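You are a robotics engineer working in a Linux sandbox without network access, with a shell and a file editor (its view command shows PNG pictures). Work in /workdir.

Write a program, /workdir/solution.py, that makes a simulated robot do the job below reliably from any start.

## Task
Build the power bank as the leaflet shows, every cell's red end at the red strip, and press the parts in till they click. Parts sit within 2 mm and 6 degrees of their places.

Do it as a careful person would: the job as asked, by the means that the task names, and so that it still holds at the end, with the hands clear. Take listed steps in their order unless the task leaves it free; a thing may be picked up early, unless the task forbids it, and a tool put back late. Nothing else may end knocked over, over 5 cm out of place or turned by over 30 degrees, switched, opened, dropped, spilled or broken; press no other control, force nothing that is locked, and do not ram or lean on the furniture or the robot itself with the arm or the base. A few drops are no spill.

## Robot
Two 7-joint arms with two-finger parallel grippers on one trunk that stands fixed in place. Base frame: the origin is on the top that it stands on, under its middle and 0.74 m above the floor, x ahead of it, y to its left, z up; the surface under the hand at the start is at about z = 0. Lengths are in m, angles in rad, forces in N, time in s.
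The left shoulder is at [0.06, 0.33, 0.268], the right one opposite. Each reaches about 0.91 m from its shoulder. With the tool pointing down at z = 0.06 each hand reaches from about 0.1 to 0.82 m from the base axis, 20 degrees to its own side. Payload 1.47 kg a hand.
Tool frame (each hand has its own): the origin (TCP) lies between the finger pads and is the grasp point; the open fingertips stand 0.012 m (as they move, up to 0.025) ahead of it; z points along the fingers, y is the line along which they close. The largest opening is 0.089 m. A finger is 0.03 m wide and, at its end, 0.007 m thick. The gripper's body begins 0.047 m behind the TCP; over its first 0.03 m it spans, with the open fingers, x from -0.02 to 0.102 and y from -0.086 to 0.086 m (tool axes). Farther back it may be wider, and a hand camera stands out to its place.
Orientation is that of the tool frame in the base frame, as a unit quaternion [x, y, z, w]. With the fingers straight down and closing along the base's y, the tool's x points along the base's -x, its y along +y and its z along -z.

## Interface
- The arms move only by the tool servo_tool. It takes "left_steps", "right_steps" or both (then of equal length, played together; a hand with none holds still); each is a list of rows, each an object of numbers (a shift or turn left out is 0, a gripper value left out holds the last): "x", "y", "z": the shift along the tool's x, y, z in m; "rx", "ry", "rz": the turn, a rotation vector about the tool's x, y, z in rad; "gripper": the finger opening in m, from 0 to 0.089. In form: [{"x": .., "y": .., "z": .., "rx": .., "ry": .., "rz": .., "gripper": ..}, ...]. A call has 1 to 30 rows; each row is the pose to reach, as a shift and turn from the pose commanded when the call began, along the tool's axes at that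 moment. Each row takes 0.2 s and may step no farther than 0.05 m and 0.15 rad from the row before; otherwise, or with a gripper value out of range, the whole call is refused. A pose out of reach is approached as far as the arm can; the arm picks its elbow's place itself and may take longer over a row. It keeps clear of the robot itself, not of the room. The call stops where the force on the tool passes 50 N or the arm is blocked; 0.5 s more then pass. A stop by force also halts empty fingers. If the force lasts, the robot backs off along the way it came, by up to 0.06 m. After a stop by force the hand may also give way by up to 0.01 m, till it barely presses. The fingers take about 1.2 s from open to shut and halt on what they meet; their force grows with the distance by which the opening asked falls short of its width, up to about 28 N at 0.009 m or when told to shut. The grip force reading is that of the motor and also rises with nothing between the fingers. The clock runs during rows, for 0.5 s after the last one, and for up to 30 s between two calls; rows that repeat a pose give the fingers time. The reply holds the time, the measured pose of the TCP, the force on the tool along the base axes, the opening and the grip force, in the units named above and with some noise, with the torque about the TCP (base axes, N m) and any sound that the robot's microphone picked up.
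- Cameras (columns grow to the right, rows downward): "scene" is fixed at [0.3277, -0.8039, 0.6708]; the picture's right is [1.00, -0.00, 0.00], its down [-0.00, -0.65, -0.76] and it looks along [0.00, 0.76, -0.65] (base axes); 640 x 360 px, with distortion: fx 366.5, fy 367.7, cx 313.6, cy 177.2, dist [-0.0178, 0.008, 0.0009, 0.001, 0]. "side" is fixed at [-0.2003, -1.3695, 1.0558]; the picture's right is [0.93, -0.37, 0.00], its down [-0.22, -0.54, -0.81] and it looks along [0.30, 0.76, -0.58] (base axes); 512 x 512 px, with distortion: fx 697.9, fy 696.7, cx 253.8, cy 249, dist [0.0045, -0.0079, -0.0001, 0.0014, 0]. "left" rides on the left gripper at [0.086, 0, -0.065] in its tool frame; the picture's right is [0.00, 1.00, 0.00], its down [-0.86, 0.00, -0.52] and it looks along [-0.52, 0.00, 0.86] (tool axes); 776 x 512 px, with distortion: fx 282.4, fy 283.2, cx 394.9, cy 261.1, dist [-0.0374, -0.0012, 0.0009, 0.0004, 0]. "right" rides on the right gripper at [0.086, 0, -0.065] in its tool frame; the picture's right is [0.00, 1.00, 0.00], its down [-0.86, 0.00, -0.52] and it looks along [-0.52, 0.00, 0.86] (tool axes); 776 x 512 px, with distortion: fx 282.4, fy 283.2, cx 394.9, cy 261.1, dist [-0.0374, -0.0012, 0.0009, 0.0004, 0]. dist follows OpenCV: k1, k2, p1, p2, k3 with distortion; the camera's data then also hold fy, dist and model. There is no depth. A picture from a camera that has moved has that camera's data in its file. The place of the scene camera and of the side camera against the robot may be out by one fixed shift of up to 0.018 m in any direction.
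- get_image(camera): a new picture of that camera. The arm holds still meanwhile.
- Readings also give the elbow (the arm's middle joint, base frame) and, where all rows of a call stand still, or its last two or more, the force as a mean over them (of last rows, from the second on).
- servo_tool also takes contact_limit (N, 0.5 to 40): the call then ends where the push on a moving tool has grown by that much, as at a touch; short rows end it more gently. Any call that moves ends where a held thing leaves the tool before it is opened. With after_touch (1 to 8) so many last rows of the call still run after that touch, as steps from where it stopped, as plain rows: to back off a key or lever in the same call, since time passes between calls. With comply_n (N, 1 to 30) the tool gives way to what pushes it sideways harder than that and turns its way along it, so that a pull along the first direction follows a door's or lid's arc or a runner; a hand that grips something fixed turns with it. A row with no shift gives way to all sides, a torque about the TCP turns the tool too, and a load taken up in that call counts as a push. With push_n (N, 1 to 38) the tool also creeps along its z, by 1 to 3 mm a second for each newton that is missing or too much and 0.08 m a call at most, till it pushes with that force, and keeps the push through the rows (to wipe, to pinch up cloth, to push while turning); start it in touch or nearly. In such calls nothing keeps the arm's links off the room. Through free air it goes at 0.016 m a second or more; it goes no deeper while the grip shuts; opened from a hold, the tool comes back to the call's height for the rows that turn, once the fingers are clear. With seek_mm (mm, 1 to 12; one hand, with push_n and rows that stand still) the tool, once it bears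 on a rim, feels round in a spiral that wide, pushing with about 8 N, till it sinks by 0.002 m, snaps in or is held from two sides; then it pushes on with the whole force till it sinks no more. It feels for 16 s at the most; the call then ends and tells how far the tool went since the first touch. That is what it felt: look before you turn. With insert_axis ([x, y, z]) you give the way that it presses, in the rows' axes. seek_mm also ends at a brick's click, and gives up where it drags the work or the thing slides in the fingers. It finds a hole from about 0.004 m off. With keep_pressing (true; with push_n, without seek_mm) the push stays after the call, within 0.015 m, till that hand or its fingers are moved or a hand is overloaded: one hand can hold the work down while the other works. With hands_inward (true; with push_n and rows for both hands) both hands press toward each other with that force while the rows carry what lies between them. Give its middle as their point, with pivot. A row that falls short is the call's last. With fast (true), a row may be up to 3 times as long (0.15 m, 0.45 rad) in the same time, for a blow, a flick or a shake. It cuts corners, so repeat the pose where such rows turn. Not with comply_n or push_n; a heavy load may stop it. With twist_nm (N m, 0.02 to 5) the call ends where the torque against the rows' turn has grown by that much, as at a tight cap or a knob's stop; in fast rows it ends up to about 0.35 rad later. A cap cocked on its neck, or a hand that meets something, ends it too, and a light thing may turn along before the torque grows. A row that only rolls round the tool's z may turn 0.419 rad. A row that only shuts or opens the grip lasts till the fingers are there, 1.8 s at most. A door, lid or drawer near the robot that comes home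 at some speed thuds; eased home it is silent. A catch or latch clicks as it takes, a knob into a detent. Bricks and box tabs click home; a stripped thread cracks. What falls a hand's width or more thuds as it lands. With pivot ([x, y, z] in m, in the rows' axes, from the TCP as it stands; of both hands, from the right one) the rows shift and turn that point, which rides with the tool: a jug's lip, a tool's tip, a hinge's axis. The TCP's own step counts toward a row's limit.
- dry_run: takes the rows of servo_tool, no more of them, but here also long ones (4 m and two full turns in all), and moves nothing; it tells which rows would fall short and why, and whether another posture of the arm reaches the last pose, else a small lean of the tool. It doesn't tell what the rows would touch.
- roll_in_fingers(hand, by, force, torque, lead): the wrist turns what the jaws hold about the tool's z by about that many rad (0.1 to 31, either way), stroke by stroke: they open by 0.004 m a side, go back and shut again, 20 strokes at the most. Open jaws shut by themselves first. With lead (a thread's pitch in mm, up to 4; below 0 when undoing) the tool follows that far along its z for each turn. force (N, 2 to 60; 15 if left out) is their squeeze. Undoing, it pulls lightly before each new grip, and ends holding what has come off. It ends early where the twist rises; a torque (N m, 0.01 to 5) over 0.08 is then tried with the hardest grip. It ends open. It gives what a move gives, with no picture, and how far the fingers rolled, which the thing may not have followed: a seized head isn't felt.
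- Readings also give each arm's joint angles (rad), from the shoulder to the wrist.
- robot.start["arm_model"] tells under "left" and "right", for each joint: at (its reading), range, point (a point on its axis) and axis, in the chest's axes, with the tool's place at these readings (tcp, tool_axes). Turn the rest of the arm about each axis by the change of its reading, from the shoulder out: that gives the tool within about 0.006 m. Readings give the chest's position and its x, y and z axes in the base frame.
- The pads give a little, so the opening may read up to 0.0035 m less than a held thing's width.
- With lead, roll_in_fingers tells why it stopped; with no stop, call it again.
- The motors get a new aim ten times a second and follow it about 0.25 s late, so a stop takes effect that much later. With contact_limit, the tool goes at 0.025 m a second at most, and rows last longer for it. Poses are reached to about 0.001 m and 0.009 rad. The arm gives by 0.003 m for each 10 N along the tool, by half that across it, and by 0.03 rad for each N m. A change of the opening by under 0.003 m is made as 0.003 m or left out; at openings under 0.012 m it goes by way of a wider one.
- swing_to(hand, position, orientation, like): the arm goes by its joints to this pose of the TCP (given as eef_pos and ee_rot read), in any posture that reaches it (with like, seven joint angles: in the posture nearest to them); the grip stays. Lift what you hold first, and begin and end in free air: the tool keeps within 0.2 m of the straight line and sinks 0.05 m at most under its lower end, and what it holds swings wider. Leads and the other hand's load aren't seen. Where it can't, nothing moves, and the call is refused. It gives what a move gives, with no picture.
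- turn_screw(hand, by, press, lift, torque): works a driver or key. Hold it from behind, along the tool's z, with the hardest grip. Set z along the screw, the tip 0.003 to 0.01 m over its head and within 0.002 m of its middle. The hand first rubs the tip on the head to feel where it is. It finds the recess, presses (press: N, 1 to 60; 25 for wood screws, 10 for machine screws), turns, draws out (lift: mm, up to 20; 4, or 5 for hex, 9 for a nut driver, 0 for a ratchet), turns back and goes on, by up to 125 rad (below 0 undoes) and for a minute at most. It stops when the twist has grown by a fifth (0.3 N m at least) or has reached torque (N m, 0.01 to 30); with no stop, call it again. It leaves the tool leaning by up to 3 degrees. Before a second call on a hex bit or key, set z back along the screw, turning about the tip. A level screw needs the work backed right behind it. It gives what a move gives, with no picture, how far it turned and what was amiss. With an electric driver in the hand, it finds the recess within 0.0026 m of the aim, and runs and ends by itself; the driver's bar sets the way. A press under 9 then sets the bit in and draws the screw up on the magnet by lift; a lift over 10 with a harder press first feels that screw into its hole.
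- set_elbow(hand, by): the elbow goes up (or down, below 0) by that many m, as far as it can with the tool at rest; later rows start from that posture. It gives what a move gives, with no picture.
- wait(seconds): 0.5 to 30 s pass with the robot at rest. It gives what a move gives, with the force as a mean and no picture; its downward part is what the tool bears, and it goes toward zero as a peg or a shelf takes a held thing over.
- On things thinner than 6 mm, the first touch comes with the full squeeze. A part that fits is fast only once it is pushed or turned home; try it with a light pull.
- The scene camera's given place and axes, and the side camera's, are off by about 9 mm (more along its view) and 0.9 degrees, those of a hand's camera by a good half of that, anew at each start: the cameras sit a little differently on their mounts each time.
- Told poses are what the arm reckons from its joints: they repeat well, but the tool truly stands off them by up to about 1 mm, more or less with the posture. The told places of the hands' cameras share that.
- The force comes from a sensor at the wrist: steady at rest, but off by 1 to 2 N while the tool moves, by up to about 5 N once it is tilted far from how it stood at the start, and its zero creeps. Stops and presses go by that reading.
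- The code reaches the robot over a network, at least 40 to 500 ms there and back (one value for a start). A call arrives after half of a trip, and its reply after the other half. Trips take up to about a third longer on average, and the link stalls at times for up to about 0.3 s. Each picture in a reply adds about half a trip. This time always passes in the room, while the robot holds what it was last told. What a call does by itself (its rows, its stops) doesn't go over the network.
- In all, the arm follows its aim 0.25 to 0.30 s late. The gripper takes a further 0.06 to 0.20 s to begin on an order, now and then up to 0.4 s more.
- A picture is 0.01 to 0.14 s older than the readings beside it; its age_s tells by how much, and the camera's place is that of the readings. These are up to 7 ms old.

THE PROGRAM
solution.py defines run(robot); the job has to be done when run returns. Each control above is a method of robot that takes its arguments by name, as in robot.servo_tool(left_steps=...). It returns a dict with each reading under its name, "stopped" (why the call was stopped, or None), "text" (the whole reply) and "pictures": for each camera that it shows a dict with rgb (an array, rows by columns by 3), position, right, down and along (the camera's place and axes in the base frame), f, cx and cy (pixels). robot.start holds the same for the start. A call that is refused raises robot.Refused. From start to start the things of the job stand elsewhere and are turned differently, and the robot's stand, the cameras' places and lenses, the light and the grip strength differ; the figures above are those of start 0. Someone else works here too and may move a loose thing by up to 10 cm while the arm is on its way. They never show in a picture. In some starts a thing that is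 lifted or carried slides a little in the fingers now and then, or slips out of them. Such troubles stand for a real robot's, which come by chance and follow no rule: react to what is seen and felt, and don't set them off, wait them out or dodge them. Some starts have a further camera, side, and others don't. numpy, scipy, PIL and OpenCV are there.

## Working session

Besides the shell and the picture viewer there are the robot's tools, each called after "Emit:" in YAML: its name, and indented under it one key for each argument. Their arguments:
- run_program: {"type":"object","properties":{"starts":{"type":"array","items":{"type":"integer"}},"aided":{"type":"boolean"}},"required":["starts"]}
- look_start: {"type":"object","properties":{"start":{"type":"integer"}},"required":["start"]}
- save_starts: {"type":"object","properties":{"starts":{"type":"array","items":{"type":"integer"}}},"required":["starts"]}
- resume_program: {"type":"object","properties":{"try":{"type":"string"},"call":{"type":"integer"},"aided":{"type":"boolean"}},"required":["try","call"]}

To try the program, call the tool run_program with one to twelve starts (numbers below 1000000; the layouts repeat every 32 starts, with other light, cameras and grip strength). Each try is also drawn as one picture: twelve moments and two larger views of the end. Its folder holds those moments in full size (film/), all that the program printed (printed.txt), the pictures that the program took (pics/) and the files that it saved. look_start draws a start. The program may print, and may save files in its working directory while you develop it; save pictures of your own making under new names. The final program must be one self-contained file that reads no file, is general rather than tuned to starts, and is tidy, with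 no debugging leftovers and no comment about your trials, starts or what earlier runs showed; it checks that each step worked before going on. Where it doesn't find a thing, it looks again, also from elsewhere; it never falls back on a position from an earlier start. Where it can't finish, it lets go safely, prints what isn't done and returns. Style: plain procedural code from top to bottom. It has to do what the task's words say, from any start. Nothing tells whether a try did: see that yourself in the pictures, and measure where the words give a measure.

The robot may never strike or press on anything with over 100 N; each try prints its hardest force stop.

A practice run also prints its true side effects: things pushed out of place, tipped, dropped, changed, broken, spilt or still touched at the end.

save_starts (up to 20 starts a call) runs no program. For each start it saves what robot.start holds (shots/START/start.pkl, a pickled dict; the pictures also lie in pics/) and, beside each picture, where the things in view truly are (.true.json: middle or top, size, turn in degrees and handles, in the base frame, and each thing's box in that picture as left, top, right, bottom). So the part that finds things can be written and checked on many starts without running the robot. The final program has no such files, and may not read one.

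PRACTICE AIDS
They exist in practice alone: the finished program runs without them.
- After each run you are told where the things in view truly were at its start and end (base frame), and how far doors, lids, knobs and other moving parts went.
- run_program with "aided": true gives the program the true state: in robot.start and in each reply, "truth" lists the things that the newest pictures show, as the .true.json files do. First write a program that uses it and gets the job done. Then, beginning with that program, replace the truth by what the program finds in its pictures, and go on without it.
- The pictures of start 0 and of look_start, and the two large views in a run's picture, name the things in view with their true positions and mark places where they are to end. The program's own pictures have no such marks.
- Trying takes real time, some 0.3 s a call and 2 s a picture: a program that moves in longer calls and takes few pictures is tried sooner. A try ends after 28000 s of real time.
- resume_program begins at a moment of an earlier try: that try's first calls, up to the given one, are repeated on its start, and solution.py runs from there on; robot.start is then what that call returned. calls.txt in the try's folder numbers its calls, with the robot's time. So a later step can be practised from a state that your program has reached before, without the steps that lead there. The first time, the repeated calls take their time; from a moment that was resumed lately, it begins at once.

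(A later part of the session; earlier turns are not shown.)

View /workdir/v/m1.png

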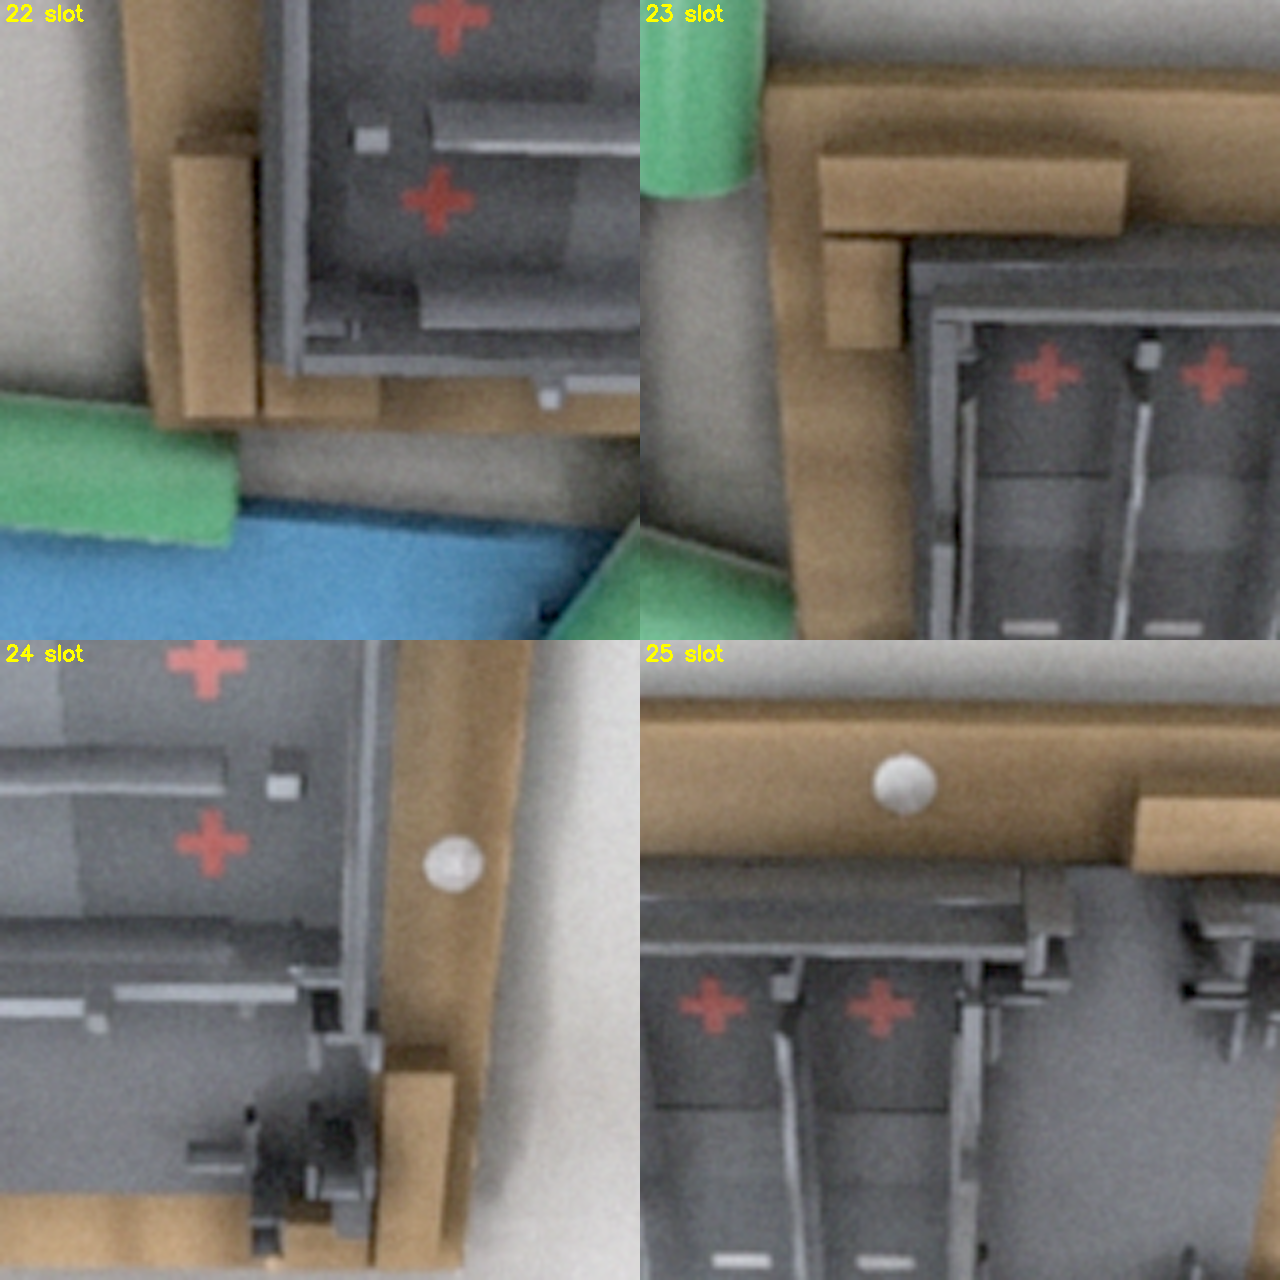

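```bash
cd /workdir && ls && cat mkd.sh && wc -l src/*.py && cat src/a_head.py src/k_things.py
```

```text
__pycache__
ba.py
ba2.py
ba3.py
ba7.pkl
body.py
col.py
drops.pkl
e1.py
e7.pkl
ed.py
faces.py
faces2.py
geo.py
geo2.py
geo3.py
kin.py
kin0.py
kin2.py
lay.py
lib0.py
lib1.py
located.pkl
mk.sh
mkd.sh
mkdrops.py
mkres.py
mont.py
mos.py
off.py
pics
rect.py
rel.pkl
rel.py
runs
sd.py
shots
show.py
slot.py
solution.py
src
src_v1
st.py
start0
t1.py
t2.py
t3.py
t4.py
t5.py
t6.py
t7.py
t8.py
t9.py
tf.py
tl.py
tla.sh
tp.py
tq.py
truth.py
undef.py
v
vis.py
#!/bin/bash
/workdir/mk.sh a_head.py k_things.py b_arm.py c_see.py d_case.py e_fit.py e_loc.py f_look.py g_plan.py h_work.py y_dbg.py "$@"
    73 src/a_head.py
   189 src/b_arm.py
   154 src/c_see.py
    71 src/d_case.py
   103 src/e_fit.py
   181 src/e_loc.py
   121 src/f_look.py
   211 src/g_plan.py
   373 src/h_work.py
   127 src/k_things.py
    30 src/t_data.py
    26 src/t_drop.py
    29 src/t_map.py
    13 src/t_res.py
    12 src/t_survey.py
    10 src/t_sw.py
    30 src/t_x.py
    65 src/y_dbg.py
  1818 total
"""Builds the power bank kit, guided by the two hand cameras.

Poses are 4 x 4 matrices in the base frame; lengths are in metres unless a name says mm.
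"""
import itertools

import cv2
import numpy as np
from scipy.optimize import least_squares
from scipy.spatial.transform import Rotation

MM = 0.001
HANDS = ("left", "right")
SHOULDER = {"left": np.array([0.06, 0.33]), "right": np.array([0.06, -0.33])}
OUTER_SIDE = {"left": 1, "right": -1}
TRAVEL_HEIGHT = 0.11
CARRY_HEIGHT = 0.056

# What the program has learnt so far: readings, camera corrections, places of things.
world = {}


# ---------------------------------------------------------------- poses

def wrap(angle):
    return (angle + np.pi) % (2 * np.pi) - np.pi


def pose(place=(0, 0, 0), turn=(0, 0, 0)):
    result = np.eye(4)
    result[:3, :3] = Rotation.from_rotvec(turn).as_matrix()
    result[:3, 3] = place
    return result


def flat(x, y, z, yaw):
    return pose((x, y, z), (0, 0, yaw))


def pointing_down(x, y, z, heading):
    """The tool with its fingers down and its camera toward the heading."""
    return flat(x, y, z, heading) @ np.diag([1.0, -1.0, -1.0, 1.0])


def raised(frame, by):
    return pose((0, 0, by)) @ frame


def yaw_of(frame):
    return np.arctan2(frame[1, 0], frame[0, 0])


def turn_of(frame):
    return Rotation.from_matrix(frame[:3, :3]).as_rotvec()


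def apply(frame, points):
    return np.asarray(points, float) @ frame[:3, :3].T + frame[:3, 3]


def inverse(frame):
    return np.linalg.inv(frame)


def corners(xs, ys, zs):
    return np.array([(x, y, z) for x in xs for y in ys for z in zs], float)


def distance(first, second):
    """How far apart two poses are; a turn counts as the way of a point 0.2 m from its axis."""
    return np.linalg.norm(np.r_[first[:3, 3] - second[:3, 3], 0.2 * turn_of(inverse(first) @ second)])


# ---------------------------------------------------------------- the things

# Mixtures of red, green and blue in which a part stands out from what is round it.
TINTS = {"light": (1, 0, 0), "shade": (0, -1, 0), "red": (1, -1, 0), "orange": (1, 0, -1), "yellow": (0.5, 0.5, -1),
         "purple": (1, -0.6, 0), "green": (-0.3, 1, -0.7), "not orange": (-1, 0, 1)}
CELL_RADIUS = 9.2
ALONG_X, ALONG_Y = 0.0, np.pi / 2

# Each thing's frame lies in the middle of its top face (a cell's on its axis); all sizes are in mm.
#   half size, depth, peak: its extent round, below and above the frame;  heights: where the frame may lie at rest
#   top view: painted patches (paint, half size, centre), later ones on top, to be seen that far "below" the frame
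#   rims: rectangles (tint, half size, centre) of its top face that hold more of the tint than their surroundings
#   body: painted boxes; the first gives its outline, later ones lie on top, the last has its most telling paint
#   least score, least likeness: how well its top view or its body has to match the pictures
#   alike: how many of ALIKE_TURNS leave its shape the same;  contacts: the side, along y, that has to face the cells
#   grips: (heading of the hand's camera, width, depth of the fingertips, height that they must keep in the case
#           or None where they don't fit into it, drawback)
#   slack: how far it may stop short of where it is let go, and still be in its seat
THINGS = {
    "jig": {
        "half size": (126, 57), "heights": [13], "grain": 3, "least score": 0.2,
        "top view": [("wood", (126, 57), (0, 0)), ("dark", (110, 42), (0, 0))]},
    "cover": {
        "half size": (110, 42), "depth": 15.5, "peak": 21.5, "heights": [20], "grain": 3, "least score": 0.4,
        "top view": [("orange", (110, 42), (0, 0)), ("", (45, 10), (0, 0)), ("", (9, 13.5), (83.5, 0))],
        "rims": [("orange", (110, 42), (0, 0)), ("not orange", (8.9, 13.9), (83.5, 0))],
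        "body": [("orange", (110, 42, 7.75), (0, 0, -7.75)), ("", (45, 16, 0), (0, 0, 0)), ("dark", (36, 7, 0), (0, 0, 21.5)),
                 ("not orange", (8, 13, 0), (83.5, 0, 0)), ("orange", (8, 13, 0), (-83.5, 0, 0))],
        "least likeness": 0.7, "grips": [(ALONG_X, 16, -7.5, 0, 0)], "clicks": True},
    "bar": {
        "half size": (88, 9), "depth": 3, "heights": [17, 5], "grain": 2.5, "least score": 0.45,
        "top view": [("yellow", (88, 9), (0, 0))], "rims": [("yellow", (88, 9), (0, 0))],
        "body": [("yellow", (88, 9, 1.5), (0, 0, -1.5))], "least likeness": 0.7, "alike": 4,
        "grips": [(ALONG_X, 18, 3.5, 34, 0)], "clicks": True},
    "cell": {
        "half size": (9.2, 32.5), "depth": 9.2, "peak": 8.7, "heights": [12], "grain": 2, "least score": 0.36,
        "top view": [("green", (9.2, 32.5), (0, 0)), ("red", (9.2, 4), (0, 28.5))],
        "body": [("green", (8.8, 32.5, 7), (0, 0, 0)), ("red", (8.8, 4, 7), (0, 28.5, 0)), ("green", (8.8, 24, 7), (0, -4, 0))],
        "least likeness": 0.66, "clicks": True,
        "grips": [(ALONG_X, 65, 3, 33.5, 0), (ALONG_Y, 18.4, 2, None, 0), (ALONG_Y, 18, -2.2, None, 2)]},
    "red strip": {
        "half size": (85, 2), "depth": 17, "heights": [21], "grain": 2, "least score": 0.2,
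        "top view": [("red", (85, 2), (0, 0))], "rims": [("red", (85, 2), (0, 0))],
        "body": [("red", (85, 2, 8.5), (0, 0, -8.5))], "least likeness": 0.62, "alike": 4, "contacts": -1,
        "grips": [(ALONG_X, 4, 6, 30.5, 0)]},
    "plate": {
        "half size": (1.5, 29), "depth": 19, "heights": [23], "grain": 2, "least score": 0.2,
        "top view": [("orange", (3, 29), (0, 0))], "below": 8, "rims": [("orange", (1.5, 29), (0, 0))],
        "body": [("orange", (1.5, 29, 9.5), (0, 0, -9.5)), ("not orange", (1.5, 5.5, 2.4), (0, 13, -12.3)),
                 ("not orange", (1.5, 5.5, 2.4), (0, -13, -12.3)), ("orange", (1.5, 29, 3), (0, 0, -3))],
        "least likeness": 0.68, "alike": 2, "grips": [(ALONG_Y, 3, 7, 31.5, 0)]},
    "key": {
        "half size": (10, 2), "depth": 19, "heights": [23], "grain": 1.5, "least score": 0.12,
        "top view": [("purple", (10, 3), (0, 0))], "below": 6, "rims": [("purple", (10, 2), (0, 0))],
        "body": [("purple", (10, 2, 9.5), (0, 0, -9.5))], "least likeness": 0.6, "alike": 8,
        "grips": [(ALONG_X, 4, 6, 31, 0)]},
    "board": {
        "half size": (14, 25), "depth": 8.5, "peak": 0.7, "heights": [22.5, 10], "grain": 1.5, "least score": 0.28,
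        "top view": [("navy", (14, 25), (0, 0)), ("dark", (6, 16), (-7, 0)),
                     ("grey", (6.4, 6.5), (7.6, 12.9)), ("grey", (6.4, 6.5), (7.6, -12.9))],
        "rims": [("light", (6.4, 6.5), (7.6, 12.9)), ("light", (6.4, 6.5), (7.6, -12.9))],
        "body": [("navy", (14, 25, 0.8), (0, 0, -7.7)), ("", (6, 19, 2), (-7, 0, -5)),
                 ("grey", (6.4, 6.5, 3.5), (7.6, 12.9, -3.5)), ("grey", (6.4, 6.5, 3.5), (7.6, -12.9, -3.5)),
                 ("navy", (14, 2, 0), (0, 23, -6.9))],
        "least likeness": 0.52, "grips": [(ALONG_X, 39, 4.5, 0, 0), (ALONG_Y, 28, 7.5, None, 1)], "slack": 2.3, "clicks": True},
    "display": {
        "half size": (9, 14), "depth": 8, "heights": [18, 10], "grain": 1.5, "least score": 0.3,
        "top view": [("grey", (9, 14), (0, 0)), ("green", (9, 2), (0, -12))],
        "rims": [("light", (9, 14), (0, 0)), ("shade", (7.5, 10.7), (0, 1.2)), ("green", (9, 2.3), (0, -11.8))],
        "body": [("grey", (9, 14, 4), (0, 0, -4)), ("dark", (7.5, 10.5, 0), (0, 1.2, 0)), ("green", (9, 2, 4), (0, -12, -4))],
        "least likeness": 0.62, "grips": [(ALONG_X, 28, 4, 0, 0), (ALONG_Y, 18, 4, None, 0)], "grip shift": 4,
        "slack": 1.6, "clicks": True},
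    "white strip": {
        "half size": (85, 2), "depth": 17, "heights": [21], "grain": 2, "least score": 0.18,
        "top view": [("white", (85, 2), (0, 0))], "rims": [("light", (85, 2), (0, 0))],
        "body": [("white", (85, 2, 8.5), (0, 0, -8.5))], "least likeness": 0.66, "alike": 4, "contacts": 1,
        "grips": [(ALONG_X, 4, 6, 30.5, 0)]},
    "lens": {
        "half size": (10, 2), "depth": 19, "heights": [23], "grain": 1.5, "least score": 0.3,
        "top view": [("white", (10, 2), (0, 0))], "rims": [("light", (10, 2), (0, 0))],
        "body": [("white", (10, 2, 9.5), (0, 0, -9.5)), ("", (5.5, 2, 5.5), (0, 0, -9.5)), ("yellow", (1.4, 2, 1.4), (0, 0, -9.5))],
        "least likeness": 0.64, "alike": 8, "grips": [(ALONG_X, 4, 6, 31, 0)]},
}
ALIKE_TURNS = [pose(turn=(0, quarters * np.pi / 2, 0)) @ flat(0, 0, 0, yaw) for quarters in (0, 2, 1, -1) for yaw in (0, np.pi)]

# The leaflet's steps: each part with the place of its frame in the case's frame, in mm.
BAYS = [-93.0 + 21.4 * k for k in range(8)]
STEPS = ([("red strip", (-18.5, 35.2, 32)), ("white strip", (-18.5, -35.2, 32)), ("board", (86, 0, 23.5)),
          ("display", (84, 0, 32)), ("plate", (105, 0, 34)), ("lens", (86, -37.5, 34)), ("key", (86, 37.5, 34))]
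         + [("cell", (x, 0, 24)) for x in BAYS] + [("bar", (-18.5, 0, 36.5)), ("cover", (0, 0, 38.7))])

# The empty case in its jig, alike on both sides of its x axis: blocks (x from, x to, y from, y to, top) in mm.
CASE_BLOCKS = ([(-126, 126, 0, 57, 13), (-108, 108, 0, 40, 15), (-120, -92, 30, 51, 24), (92, 120, 30, 51, 24),
                (-108, 75, 37.5, 40, 30), (-108, -105, 0, 40, 30), (67.5, 70, 0, 40, 30), (-110, -104, 0, 13, 37),
                (66, 71, 0, 13, 37), (74, 78, 34, 41, 35), (94, 98, 34, 41, 35), (102, 108, 27, 32, 35)]
               + [(x + 9.7, x + 11.7, 0, 32, 25) for x in BAYS[:-1]])


def box_corners(name, place):
    thing = THINGS[name]
    x, y = thing["half size"]
    return apply(place, corners((-x, x), (-y, y), (-thing["depth"], CELL_RADIUS * (name == "cell"))) * MM)


def upright(place):
    return place[2, 2] > np.cos(0.07)


def open_seats(name):
    seats = [pose(np.multiply(place, MM)) for part, place in STEPS if part == name]
    return [seat for seat in seats if not any(np.array_equal(seat, taken) for _, taken in world["built"])]


def forget(part):
    world["loose"] = [other for other in world["loose"] if other is not part]


def on_bench(points, margin):
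    """The bench reaches 0.7 m to either side of the jig, and the leaflet stands behind that."""
    aside = np.abs(points[..., 1] - world["jig"][1][1, 3])
    return (aside < 0.7 - margin) & (points[..., 0] < world["front"] + 0.13 + 0.08 * (aside > 0.3) - margin)


def known_things():
    return world["loose"] + [(name, world["case"]["left"] @ seat) for name, seat in world["built"]]
```

```bash
cd /workdir && cat src/b_arm.py
```

```text
# ---------------------------------------------------------------- arms

def other_hand(hand):
    return HANDS[hand == "left"]


def measured(hand):
    reply = world["reply"]
    return pose(reply[hand + "_eef_pos"], Rotation.from_quat(reply[hand + "_ee_rot"]).as_rotvec())


def opening(hand):
    return world["reply"][hand + "_opening"]


def force_on(hand):
    return np.array(world["reply"][hand + "_wrist_force"])


def tip_reach(gap):
    """How far the fingertips stand ahead of the TCP at this opening."""
    return np.interp(gap / MM, [0, 8, 20, 30, 40, 60, 75, 89], [24.5, 25.3, 25.3, 25.1, 24.2, 21.2, 17.2, 12.2]) * MM


def rows_for(hand, poses, gap):
    back, rows, turn = inverse(world["aim"][hand]), [], np.zeros(3)
    for goal in poses:
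        step = back @ goal
        short = turn_of(step)
        turn = short if np.linalg.norm(short - turn) < np.pi else short * (1 - 2 * np.pi / np.linalg.norm(short))
        rows.append(dict(zip(("x", "y", "z", "rx", "ry", "rz"), map(float, np.r_[step[:3, 3], turn]))))
        if gap is not None:
            rows[-1]["gripper"] = float(gap)
    return {hand + "_steps": rows}


def play(hand, poses, gap=None, **options):
    """Runs the tool through the poses; tells whether it arrived at the last one."""
    for first in range(0, len(poses), 30):
        chunk = poses[first:first + 30]
        reply = world["reply"] = world["robot"].servo_tool(**rows_for(hand, chunk, gap), **options)
        world["clicks"] += reply["text"].count("heard: snap")
        goal, now = chunk[-1], measured(hand)
        miss = np.r_[now[:3, 3] - goal[:3, 3], turn_of(now @ inverse(goal))]
        # Rows count from the commanded pose: small misses are joint steps, large ones have moved that pose.
        large = np.abs(miss) > [1.5 * MM] * 3 + [0.015] * 3
        taken = np.where(large, miss, 0.2 * miss)
        aim = pose(turn=taken[3:]) @ goal
        aim[:3, 3] = goal[:3, 3] + taken[:3]
        world["aim"][hand] = aim
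        if opening(hand) > 1.5 * MM or "left the tool" in reply["text"]:
            world["last hold"][hand] = now
        note_move(hand, miss, reply, options)
        if reply["stopped"] or "out of reach" in reply["text"]:
            return False
    return True


def straight(start, goal, step=0.04):
    shift, turn = goal[:3, 3] - start[:3, 3], turn_of(inverse(start) @ goal)
    count = int(max(np.linalg.norm(shift) / step, np.linalg.norm(turn) / 0.13)) + 1
    return [pose(shift * k / count) @ start @ pose(turn=turn * k / count) for k in range(1, count + 1)]


def can_reach(hand, poses):
    few = poses[::-1][::len(poses) // 31 + 1][::-1]
    return "every row is in reach" in world["robot"].dry_run(**rows_for(hand, few, None))["text"]


def move(hand, goal, step=0.04, gap=None, **options):
    return play(hand, straight(world["aim"][hand], goal, step), gap, **options)


def rise(hand, height, step=0.03):
    aim = world["aim"][hand]
    return aim[2, 3] > height - 0.004 or move(hand, raised(aim, height - aim[2, 3]), step)


def set_fingers(hand, gap):
    play(hand, [world["aim"][hand]], gap)
    return opening(hand)


def to_polar(hand, tool, posture):
    """Radius, bearing, height, heading against the bearing and lean of a tool pose, seen from the shoulder."""
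    out = tool[:2, 3] - SHOULDER[hand]
    bearing = np.arctan2(out[1], out[0])
    axis = flat(0, 0, 0, -bearing)[:3, :3] @ tool[:3, 2]
    lean = np.cross([0, 0, -1], axis) / np.sinc(np.arccos(np.clip(-axis[2], -1, 1)) / np.pi)
    twist = yaw_of(pose(turn=-lean) @ flat(0, 0, 0, -bearing) @ tool)
    middle = -2.4 * posture
    return np.array([np.hypot(*out), bearing, tool[2, 3], middle + wrap(twist - middle), lean[0], lean[1]])


def from_polar(hand, radius, bearing, height, twist, lean_aside=0.0, lean_in=0.0):
    place = flat(*SHOULDER[hand], height, bearing) @ pose((radius, 0, 0), (lean_aside, lean_in, 0))
    return place @ pointing_down(0, 0, 0, twist)


def suits(hand, tool, posture):
    """Posture 0 is the usual one; with the wrist flipped to either side (1, -1) the tool gets nearer the arm's foot."""
    radius, bearing, _, twist, _, lean_in = to_polar(hand, tool, posture)
    if posture == 0:
        return radius + 0.2 * min(lean_in, 0.1) >= 0.23 and abs(twist) <= 2.55
    return radius <= 0.48 and -4.85 <= twist * posture <= 0.15 and abs(bearing - 1.95 * posture) <= 2.6


def posture_for(hand, tools):
    side = 1 if to_polar(hand, tools[0], 0)[3] < 0 else -1
    for posture in (world["posture"][hand], 0, side, -side):
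        if all(suits(hand, tool, posture) for tool in tools):
            return posture
    return None


def arc(hand, goal):
    """A way round the arm's own foot that keeps back from the leaflet while the tool turns."""
    start, front = world["aim"][hand], world["front"]
    inner = [pose((min(front - tool[0, 3], 0), 0, 0)) @ tool for tool in (start, goal)]
    first, last = (to_polar(hand, tool, world["posture"][hand]) for tool in inner)
    change = last - first
    length = np.linalg.norm([change[0], change[1] * max(first[0], last[0]), change[2]])
    turn = max(abs(change[1] + change[3]) + np.linalg.norm(change[4:]), abs(change[1]))
    count = int(max(length / 0.034, turn / 0.12)) + 1
    poses = straight(start, inner[0], 0.03)
    for k in range(1, count + 1):
        point = first + change * k / count
        point[0] = min(point[0], (front - SHOULDER[hand][0]) / max(np.cos(point[1]), 0.1))
        poses += straight(poses[-1], from_polar(hand, *point), 0.045)
    return poses + straight(poses[-1], goal, 0.03)


def way_to(hand, goal):
    return straight(world["aim"][hand], goal, 0.03) if distance(world["aim"][hand], goal) < 0.11 else arc(hand, goal)


def swing(hand, tool, posture):
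    _, bearing, _, twist, _, _ = to_polar(hand, tool, posture)
    if posture == 0:
        like = np.array([bearing, -0.5, 0, 2.4, 0, 1.0, -twist])
    else:
        like = np.array([bearing - 1.95 * posture, 0.37, 2.27 * posture, 2.05, 2.6 * posture, -0.89, -2.6 * posture - twist])
    like[::2] *= -OUTER_SIDE[hand]
    world["reply"] = world["robot"].swing_to(
        hand=hand, position=tool[:3, 3].tolist(), like=like.tolist(),
        orientation=Rotation.from_matrix(tool[:3, :3]).as_quat().tolist())
    world["aim"][hand], world["posture"][hand] = tool, posture
    note_swing(hand, like, tool)


def change_posture(hand, posture):
    station = from_polar(hand, 0.40, 0.7 * OUTER_SIDE[hand], 0.30, 0.0, lean_in=-0.5)
    play(hand, arc(hand, station))
    if posture and world["posture"][hand]:
        swing(hand, station, 0)
    swing(hand, station, posture)


def park(hand):
    if not world["parked"][hand]:
        rise(hand, TRAVEL_HEIGHT)
        play(hand, arc(hand, from_polar(hand, 0.36, 1.45 * OUTER_SIDE[hand], 0.22, 0.0, lean_in=0.35)))
        world["parked"][hand] = True


def travel(hand, goal, gap=None, posture=None):
    """Takes the empty hand over the things on the table to a pose above them; tells whether it got there."""
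    park(other_hand(hand))
    world["parked"][hand] = False
    if posture is None:
        posture = posture_for(hand, [goal]) or 0
    rise(hand, min(TRAVEL_HEIGHT, goal[2, 3]))
    if posture == world["posture"][hand] and can_reach(hand, way_to(hand, goal)):
        return play(hand, way_to(hand, goal), gap)
    rise(hand, TRAVEL_HEIGHT)
    change_posture(hand, posture)
    return can_reach(hand, arc(hand, goal)) and play(hand, arc(hand, goal), gap)


def start_up(robot):
    world.update({"robot": robot, "reply": robot.start, "clicks": 0, "front": 0.40, "located": None, "unmeasured": False,
                  "mount": {hand: np.zeros(6) for hand in HANDS}})
    world.update({key: {} for key in ("aim", "posture", "parked", "case", "sighted", "last hold", "last place", "holds")})
    world.update({key: [] for key in ("loose", "built", "refused", "ruled out")})
    for hand in HANDS:
        swing(hand, from_polar(hand, 0.33, 0.3 * OUTER_SIDE[hand], 0.32, 0.0), 0)
        world["parked"][hand] = False
```

```bash
cd /workdir && cat src/h_work.py
```

```text
# ---------------------------------------------------------------- handling a part

def holding(plan):
    width = plan["hold"]["width"]
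    return abs(opening(plan["hand"]) - width) < min(max(width / 2, 2 * MM), 3 * MM)


def carried_over(plan, tool):
    """The pose above this one at which the held part clears the things on the table."""
    return raised(tool, CARRY_HEIGHT - box_corners(plan["part"][0], tool @ plan["held"])[:, 2].min())


def carry(plan, goal):
    """Takes the held part to a pose above the things; tells whether it arrived there."""
    hand = plan["hand"]
    if not (rise(hand, carried_over(plan, world["aim"][hand])[2, 3], 0.02) and holding(plan)):
        return False
    return play(hand, way_to(hand, goal)) and holding(plan)


def sight_case(plan, view, least_marks, held=()):
    """Renews the case's place from this picture, as the arm's own errors change with its pose."""
    hand, clear = plan["hand"], unhidden(view)
    case = world["case"][hand]
    for name, place in [*held] + [(name, case @ seat) for name, seat in world["built"] if name in ("cell", "bar")]:
        blot(clear, view, box_corners(name, place))
    seen, numbers, _ = fit_case(view, case, 0.002, clear)
    note_case(plan, seen, numbers)
    if len(numbers) >= least_marks and distance(seen, case) < 4 * MM:
        world["case"][hand] = flat(*seen[:2, 3], 0, yaw_of(seen))


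def look_at_seat(plan):
    hand = plan["hand"]
    if travel(hand, carried_over(plan, plan["seated"]), 0.089, plan["posture"]):
        sight_case(plan, take_view(hand), 3)
        world["sighted"][hand] = (plan["posture"], plan["seated"])
    else:
        world["refused"].append((hand, plan["posture"], plan["seated"]))


def look_at_part(plan):
    """Brings the hand over the part and looks at it, from two places unless it was seen all round just now."""
    hand, hover, (name, place) = plan["hand"], plan["hover"], plan["part"]
    asides = [hover @ pose(shift) for shift in ((-0.07, 0, 0), (0, 0.06, 0), (0, -0.06, 0))]
    asides = [aside for aside in asides if awkwardness(hand, aside, 0.02) < 0.25 + awkwardness(hand, hover, 0.02)
              and suits(hand, aside, plan["posture"])]
    located, views = plan["part"] is world["located"], []
    for spot in [hover] if located else asides[:1] + [hover]:
        arrived = travel(hand, spot, max(plan["gap"], 0.06), plan["posture"])
        if arrived:
            views.append(take_view(hand))
    if not arrived:
        world["refused"].append((hand, plan["posture"], plan["tool"]))
        return False
    if is_at(name, views, place) if located else look_closely(name, views, place):
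        return True
    forget(plan["part"])
    if not look_round(name, place):
        world["ruled out"].append(plan["part"])
    return False


def approach(plan):
    near, close = (plan["tool"] @ pose((0, 0, -back)) for back in (0.045, 0.004))
    last = straight(close, plan["tool"] @ pose((0, 0, 0.003 * plan["hold"]["thin"])), 0.0015)
    return straight(world["aim"][plan["hand"]], near, 0.02), straight(near, close, 0.005) + last


def prepare(name, seat):
    """Chooses a part and a grasp, checks both on the spot and leaves the hand over it; gives that plan, or None."""
    searches, seen = 0, False
    for _ in range(40):
        plan = choose_grasp(name, seat)
        note_plan(name, plan)
        if plan is None:
            if searches == 3:
                return None
            search_again(name, searches)
            searches, seen = searches + 1, False
            continue
        hand = plan["hand"]
        posture, sighted = world["sighted"].get(hand, (None, None))
        if plan["direct"] and name != "cell" and (posture != plan["posture"] or distance(sighted, plan["seated"]) > 0.04):
            look_at_seat(plan)
        elif not seen or distance(plan["hover"], world["aim"][hand]) > 0.035 or plan["posture"] != world["posture"][hand]:
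            seen = look_at_part(plan)
        elif can_reach(hand, sum(approach(plan), [])):
            return plan
        else:
            note("  no reach")
            world["refused"].append((hand, plan["posture"], plan["tool"]))
    return None


def close_on(plan):
    """Moves the open fingers in and shuts them on the part; tells whether they hold it."""
    hand, tool, hold = plan["hand"], plan["tool"], plan["hold"]
    down, last = approach(plan)
    set_fingers(hand, plan["gap"])
    touched = play(hand, down) and not play(hand, last, contact_limit=4)
    short = apply(inverse(measured(hand)), tool[:3, 3])
    note("  short", short * 1000, touched)
    if np.linalg.norm(short) < (3.5 if hold["thin"] else 2.5) * MM:
        if touched:
            move(hand, measured(hand) @ pose((0, 0, tip_reach(plan["gap"]) - tip_reach(hold["width"]) - 0.4 * MM)))
        set_fingers(hand, 0)
        plan["held"] = pose(apply(inverse(measured(hand)), tool[:3, 3]) * (1, 0, not (touched and hold["thin"]))) @ plan["held"]
    if not holding(plan):
        world["refused"].append((hand, plan["posture"], tool))
        let_go(plan)
    return holding(plan)


def let_go(plan, gap=None):
    hand = plan["hand"]
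    set_fingers(hand, gap or plan["gap"])
    move(hand, world["aim"][hand] @ pose((0, 0, -0.035)), 0.008)


def is_mistaken(plan):
    """The lens and the key are only 1 mm longer than high: after a fall the fingers tell which way they lie."""
    name, width = plan["part"][0], plan["hold"]["width"]
    if not world["unmeasured"] or width < 18 * MM:
        return False
    world["unmeasured"] = False
    note("  measured", "%.2f" % (opening(plan["hand"]) / MM), "for", width)
    if (opening(plan["hand"]) > 19.45 * MM) == (width > 19.5 * MM):
        return False
    place = way_round(name, measured(plan["hand"]) @ plan["held"], [], world["last place"][name], ALIKE_TURNS[4:])
    world["located"] = (name, place)
    world["loose"].append(world["located"])
    let_go(plan)
    return True


def lift(plan):
    hand = plan["hand"]
    if not (move(hand, raised(world["aim"][hand], 0.03), 0.006) and holding(plan)):
        return False
    return move(hand, hover_over(hand, carried_over(plan, world["aim"][hand]), 0), 0.015) and holding(plan)


def hand_over(plan):
    """Passes a part that lay on its side or back to the other hand, which takes it from above; tells whether that worked."""
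    giver, taker, second = plan["hand"], other_hand(plan["hand"]), plan["hold"]["second"][1]
    if world["posture"][taker]:
        change_posture(taker, 0)
        world["parked"][taker] = False
        park(taker)
    behind = pose((0, 0, -0.07))
    meeting = next((tools for tools in meeting_poses(plan, second)[:12] if can_reach(giver, arc(giver, tools[0]))
                    and can_reach(taker, arc(taker, tools[1] @ behind) + [tools[1]])), None)
    note("  meeting", meeting and [to_polar(h, t, 0) for h, t in zip((giver, taker), meeting)])
    if meeting is None or not (rise(giver, meeting[0][2, 3] + 0.03, 0.02) and carry(plan, meeting[0])):
        return False
    tool = measured(giver) @ plan["held"] @ second["grasp"]
    taking = dict(plan, hand=taker, posture=0, hold=dict(second, thin=False), tool=tool, held=inverse(second["grasp"]),
                  gap=second["width"] + 2 * FINGER_PLAY)
    world["parked"][taker] = False
    taken = play(taker, arc(taker, tool @ behind), taking["gap"]) and holding(plan) and close_on(taking)
    note_handover(plan, taking, taken)
    if taken:
        let_go(plan)
        plan.update(taking)
    leaving = other_hand(plan["hand"])
    move(leaving, world["aim"][leaving] @ behind, 0.02)
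    park(leaving)
    return taken and holding(plan)


def check_hold(plan):
    """From one picture over the seat: how the part lies in the fingers, and where the case stands."""
    hand, name, view = plan["hand"], plan["part"][0], take_view(plan["hand"])
    tool, guess = view["tool"], view["tool"] @ plan["held"]
    if name == "cell":
        reds = share_of("red", sample(colours_of(view), project(view, apply(guess, grid(flat(0, 0, 6, 0), (4, 30), 2) * MM))))
        if reds[:4].mean() > reds[-4:].mean() + 0.3:
            note("  reversed cell")
            plan["held"] = plan["held"] @ flat(0, 0, 0, np.pi)
            return False
    pitch = 1e-5 if name == "cell" else 0.015
    lengthwise = 1.5 if plan["part"] is world["located"] else 0.4 if THINGS[name]["half size"][0] > 80 else 0.9
    search, doubt = [5 * MM, 0, 3 * MM, 0, 3 * pitch, 0], np.array([lengthwise * MM, 0.4 * MM, 1.5 * MM, 0.003, pitch, 0.005])
    place, support = fit_edges(name, [view], guess, tool @ pose((0, 0, 0.022)), search, doubt, 0)
    note_held(plan, inverse(tool) @ place, support)
    if support > 0.7:
        # The fingers centre the part; where it seems to lie aside, the camera does.
        plan["held"] = inverse(tool) @ place
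        world["mount"][hand][0] -= plan["held"][1, 3] * (name not in ("cell", "cover"))
        plan["held"][1, 3] = 0
    sight_case(plan, view, 3 if name == "cell" else 8, [(name, guess)])
    return True


def lower(plan, goal, limit=4):
    """Lowers the held part gently till it meets something; gives how far above the goal it has stopped, in mm."""
    hand = plan["hand"]
    move(hand, raised(world["aim"][hand], goal[2, 3] - world["aim"][hand][2, 3]), 0.002, contact_limit=limit)
    note_in(plan, (measured(hand)[2, 3] - goal[2, 3]) / MM)
    return (measured(hand)[2, 3] - goal[2, 3]) / MM


def lower_along_wall(plan, goal, outward):
    """A strip that rests on the posts inside its slot is laid lightly against the case's wall, which leads it in."""
    hand = plan["hand"]
    play(hand, [raised(measured(hand), 1.2 * MM)] * 3)
    free = force_on(hand)
    for _ in range(9):
        play(hand, [pose(outward * 0.4 * MM) @ world["aim"][hand]] * 3)
        note_wall(plan)
        if (free - force_on(hand)) @ outward > 0.6:
            break
    return lower(plan, goal, 7)


def push(hand, forces):
    """Pushes harder and harder till the part clicks."""
    for force in forces:
        if not world["clicks"]:
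            play(hand, [world["aim"][hand]] * 3, push_n=force)
            note("  push", force, world["clicks"], "%.1f" % (measured(hand)[2, 3] / MM))


def feel_way_in(plan, entry, goal):
    """Lowers the part into its seat; where it meets something, tries again a little aside of where it got deepest."""
    hand, thing = plan["hand"], THINGS[plan["part"][0]]
    axes, inward = world["case"][hand][:3, :2], thing.get("contacts", 0)
    pattern = [(0, 0.7), (0, -0.7), (0.9, 0), (-0.9, 0), (0, 1.4), (0, -1.4), (1.8, 0), (-1.8, 0)]
    if inward:
        pattern = [(along, 0.5 * inward) for along in (1.2, -1.2, 0, 2.5, -2.5)]
    offsets, least = [np.array([0, 0.8 * inward])], np.inf
    while offsets:
        offset = offsets.pop(0)
        if not (move(hand, pose(axes @ offset * MM) @ entry, 0.015) and holding(plan)):
            return False
        above = lower(plan, goal)
        if inward and 2.8 < above < 8.2:
            above = lower_along_wall(plan, goal, -inward * axes[:, 1])
        if not holding(plan):
            return False
        if plan["hold"]["rim"] == 0 and above < 3:
            push(hand, (16, 24))
        if world["clicks"] or above < thing.get("slack", 2.8):
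            return True
        if above < least - 3:
            offsets, least = list(offset + pattern), above
        rise(hand, entry[2, 3] + 0.002, 0.008)
    return False


def put_in(plan, seat):
    """Takes the held part to its seat, lowers it and lets go; tells whether it went in."""
    hand, name, hold = plan["hand"], plan["part"][0], plan["hold"]
    note_seat(plan, seat)
    for _ in range(2):
        if not (carry(plan, carried_over(plan, world["case"][hand] @ seat @ inverse(plan["held"]))) and check_hold(plan)):
            return False
        seated = world["case"][hand] @ seat @ inverse(plan["held"])
        goal = raised(seated, max(hold["rim"] * MM - lowest_fingertip(seated, hold["width"]), 0.5 * MM))
        entry = raised(seated, (40 + THINGS[name]["depth"]) * MM - seat[2, 3])
        entry = raised(entry, max(goal[2, 3] + 4 * MM - entry[2, 3], 0))
        if feel_way_in(plan, entry, goal):
            set_fingers(hand, hold["width"] + (0.007 if name in ("board", "display") else 0.01))
            rise(hand, entry[2, 3] + 0.012, 0.008)
            return True
    return False


def set_down(plan, spots):
    """Sets the held part down at the first of these poses that the arm reaches; tells whether it did."""
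    hand = plan["hand"]
    goals = [spot @ inverse(plan["held"]) for spot in spots]
    goal = next((goal for goal in goals if can_reach(hand, way_to(hand, carried_over(plan, goal)) + [goal])), None)
    note("  set down", goal if goal is None else goal[:3, 3] * 1000)
    if goal is None or not (carry(plan, carried_over(plan, goal)) and move(hand, raised(goal, 0.035), 0.015) and holding(plan)):
        return False
    if move(hand, raised(goal, 0.007), 0.004, contact_limit=3):
        move(hand, raised(goal, -0.006), 0.001, contact_limit=2)
    placed = holding(plan)
    let_go(plan)
    return placed


def press_home(hand, name, seat):
    """Feels with shut fingers whether the part is down in its seat, and presses it till it clicks."""
    thing = THINGS[name]
    top = apply(world["case"][hand] @ seat, (thing.get("grip shift", 0) * MM, 0, thing.get("peak", 0) * MM + tip_reach(0)))
    heading = yaw_of(world["case"][hand]) + (ALONG_Y if name in ("cell", "plate") else ALONG_X)
    tool = min((pointing_down(*top, heading + flip) for flip in (0, np.pi)),
               key=lambda tool: awkwardness(hand, tool) + distance(tool, world["aim"][hand]))
    above = raised(tool, 0.035)
    if not (travel(hand, above) or travel(hand, above, posture=0)):
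        return False
    set_fingers(hand, 0)
    move(hand, raised(tool, 0.012), 0.015)
    touched = not move(hand, raised(tool, -0.005), 0.002, contact_limit=3)
    proud = measured(hand)[2, 3] - tool[2, 3]
    note("  press", name, touched, "proud %.1f" % (proud / MM))
    if touched and proud < 4 * MM:
        push(hand, (14, 22, 30) if thing.get("clicks") else (10,))
    flush = touched and abs(measured(hand)[2, 3] - tool[2, 3]) < 3.5 * MM and abs(proud) < 2.5 * MM
    move(hand, raised(tool, max(TRAVEL_HEIGHT - tool[2, 3], 0.04)), 0.02)
    note_after(hand, name, seat)
    return world["clicks"] > 0 if thing.get("clicks") else flush


# ---------------------------------------------------------------- the job

def seat_under(name, place):
    """The open seat in which the part lies, the right way round; or None."""
    for seat in open_seats(name):
        off = inverse(world["case"]["left"] @ seat) @ place
        if np.abs(off[:2, 3]).max() < 3 * MM and off[2, 3] < 5 * MM and off[1, 1] > 0.99 and off[2, 2] > 0.99:
            return seat
    return None


def build_in(name):
    """Puts such a part into an open seat and presses it home; gives that seat, or None."""
    world.update(clicks=0, refused=[], unmeasured=False)
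    world["ruled out"] = []
    for _ in range(10):
        seat = open_seats(name)[0]
        plan = prepare(name, seat)
        if plan is None:
            return None
        forget(plan["part"])
        gripped, placed = close_on(plan), False
        if gripped and is_mistaken(plan):
            continue
        from_above = gripped and lift(plan) and (plan["hold"]["grasp"][2, 2] < -0.8 or hand_over(plan))
        before = None if gripped else plan["part"][1]
        if from_above and plan["direct"] and put_in(plan, seat):
            if world["clicks"] or press_home(plan["hand"], name, seat):
                return seat
            before = world["case"][plan["hand"]] @ seat
        elif holding(plan):
            placed = from_above and set_down(plan, free_spots(plan)[:40:4])
            if holding(plan):
                world["refused"].append((plan["hand"], plan["posture"], plan["tool"]))
                set_down(plan, [plan["part"][1]])
            if holding(plan):
                return None
        if before is None:
            before = world["last hold"][plan["hand"]] @ plan["held"]
        note("  look round", "placed" if placed else "LOST", before[:3, 3] * 1000)
        rise(plan["hand"], TRAVEL_HEIGHT)
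        if look_round(name, before):
            world["unmeasured"] &= not (placed and upright(world["located"][1]))
            seat = seat_under(*world["located"])
            if seat is not None and (world["clicks"] or press_home(plan["hand"], name, seat)):
                world["loose"].pop()
                return seat
    return None


def run(robot):
    start_up(robot)
    if not find_case():
        print("Not done: I could not find the case.")
        return
    find_loose_parts()
    for name, _ in STEPS:
        seat = build_in(name)
        if seat is None:
            print("Not done: the", name, "and the steps after it.")
            break
        world["built"].append((name, seat))
    for hand in HANDS:
        park(hand)
```

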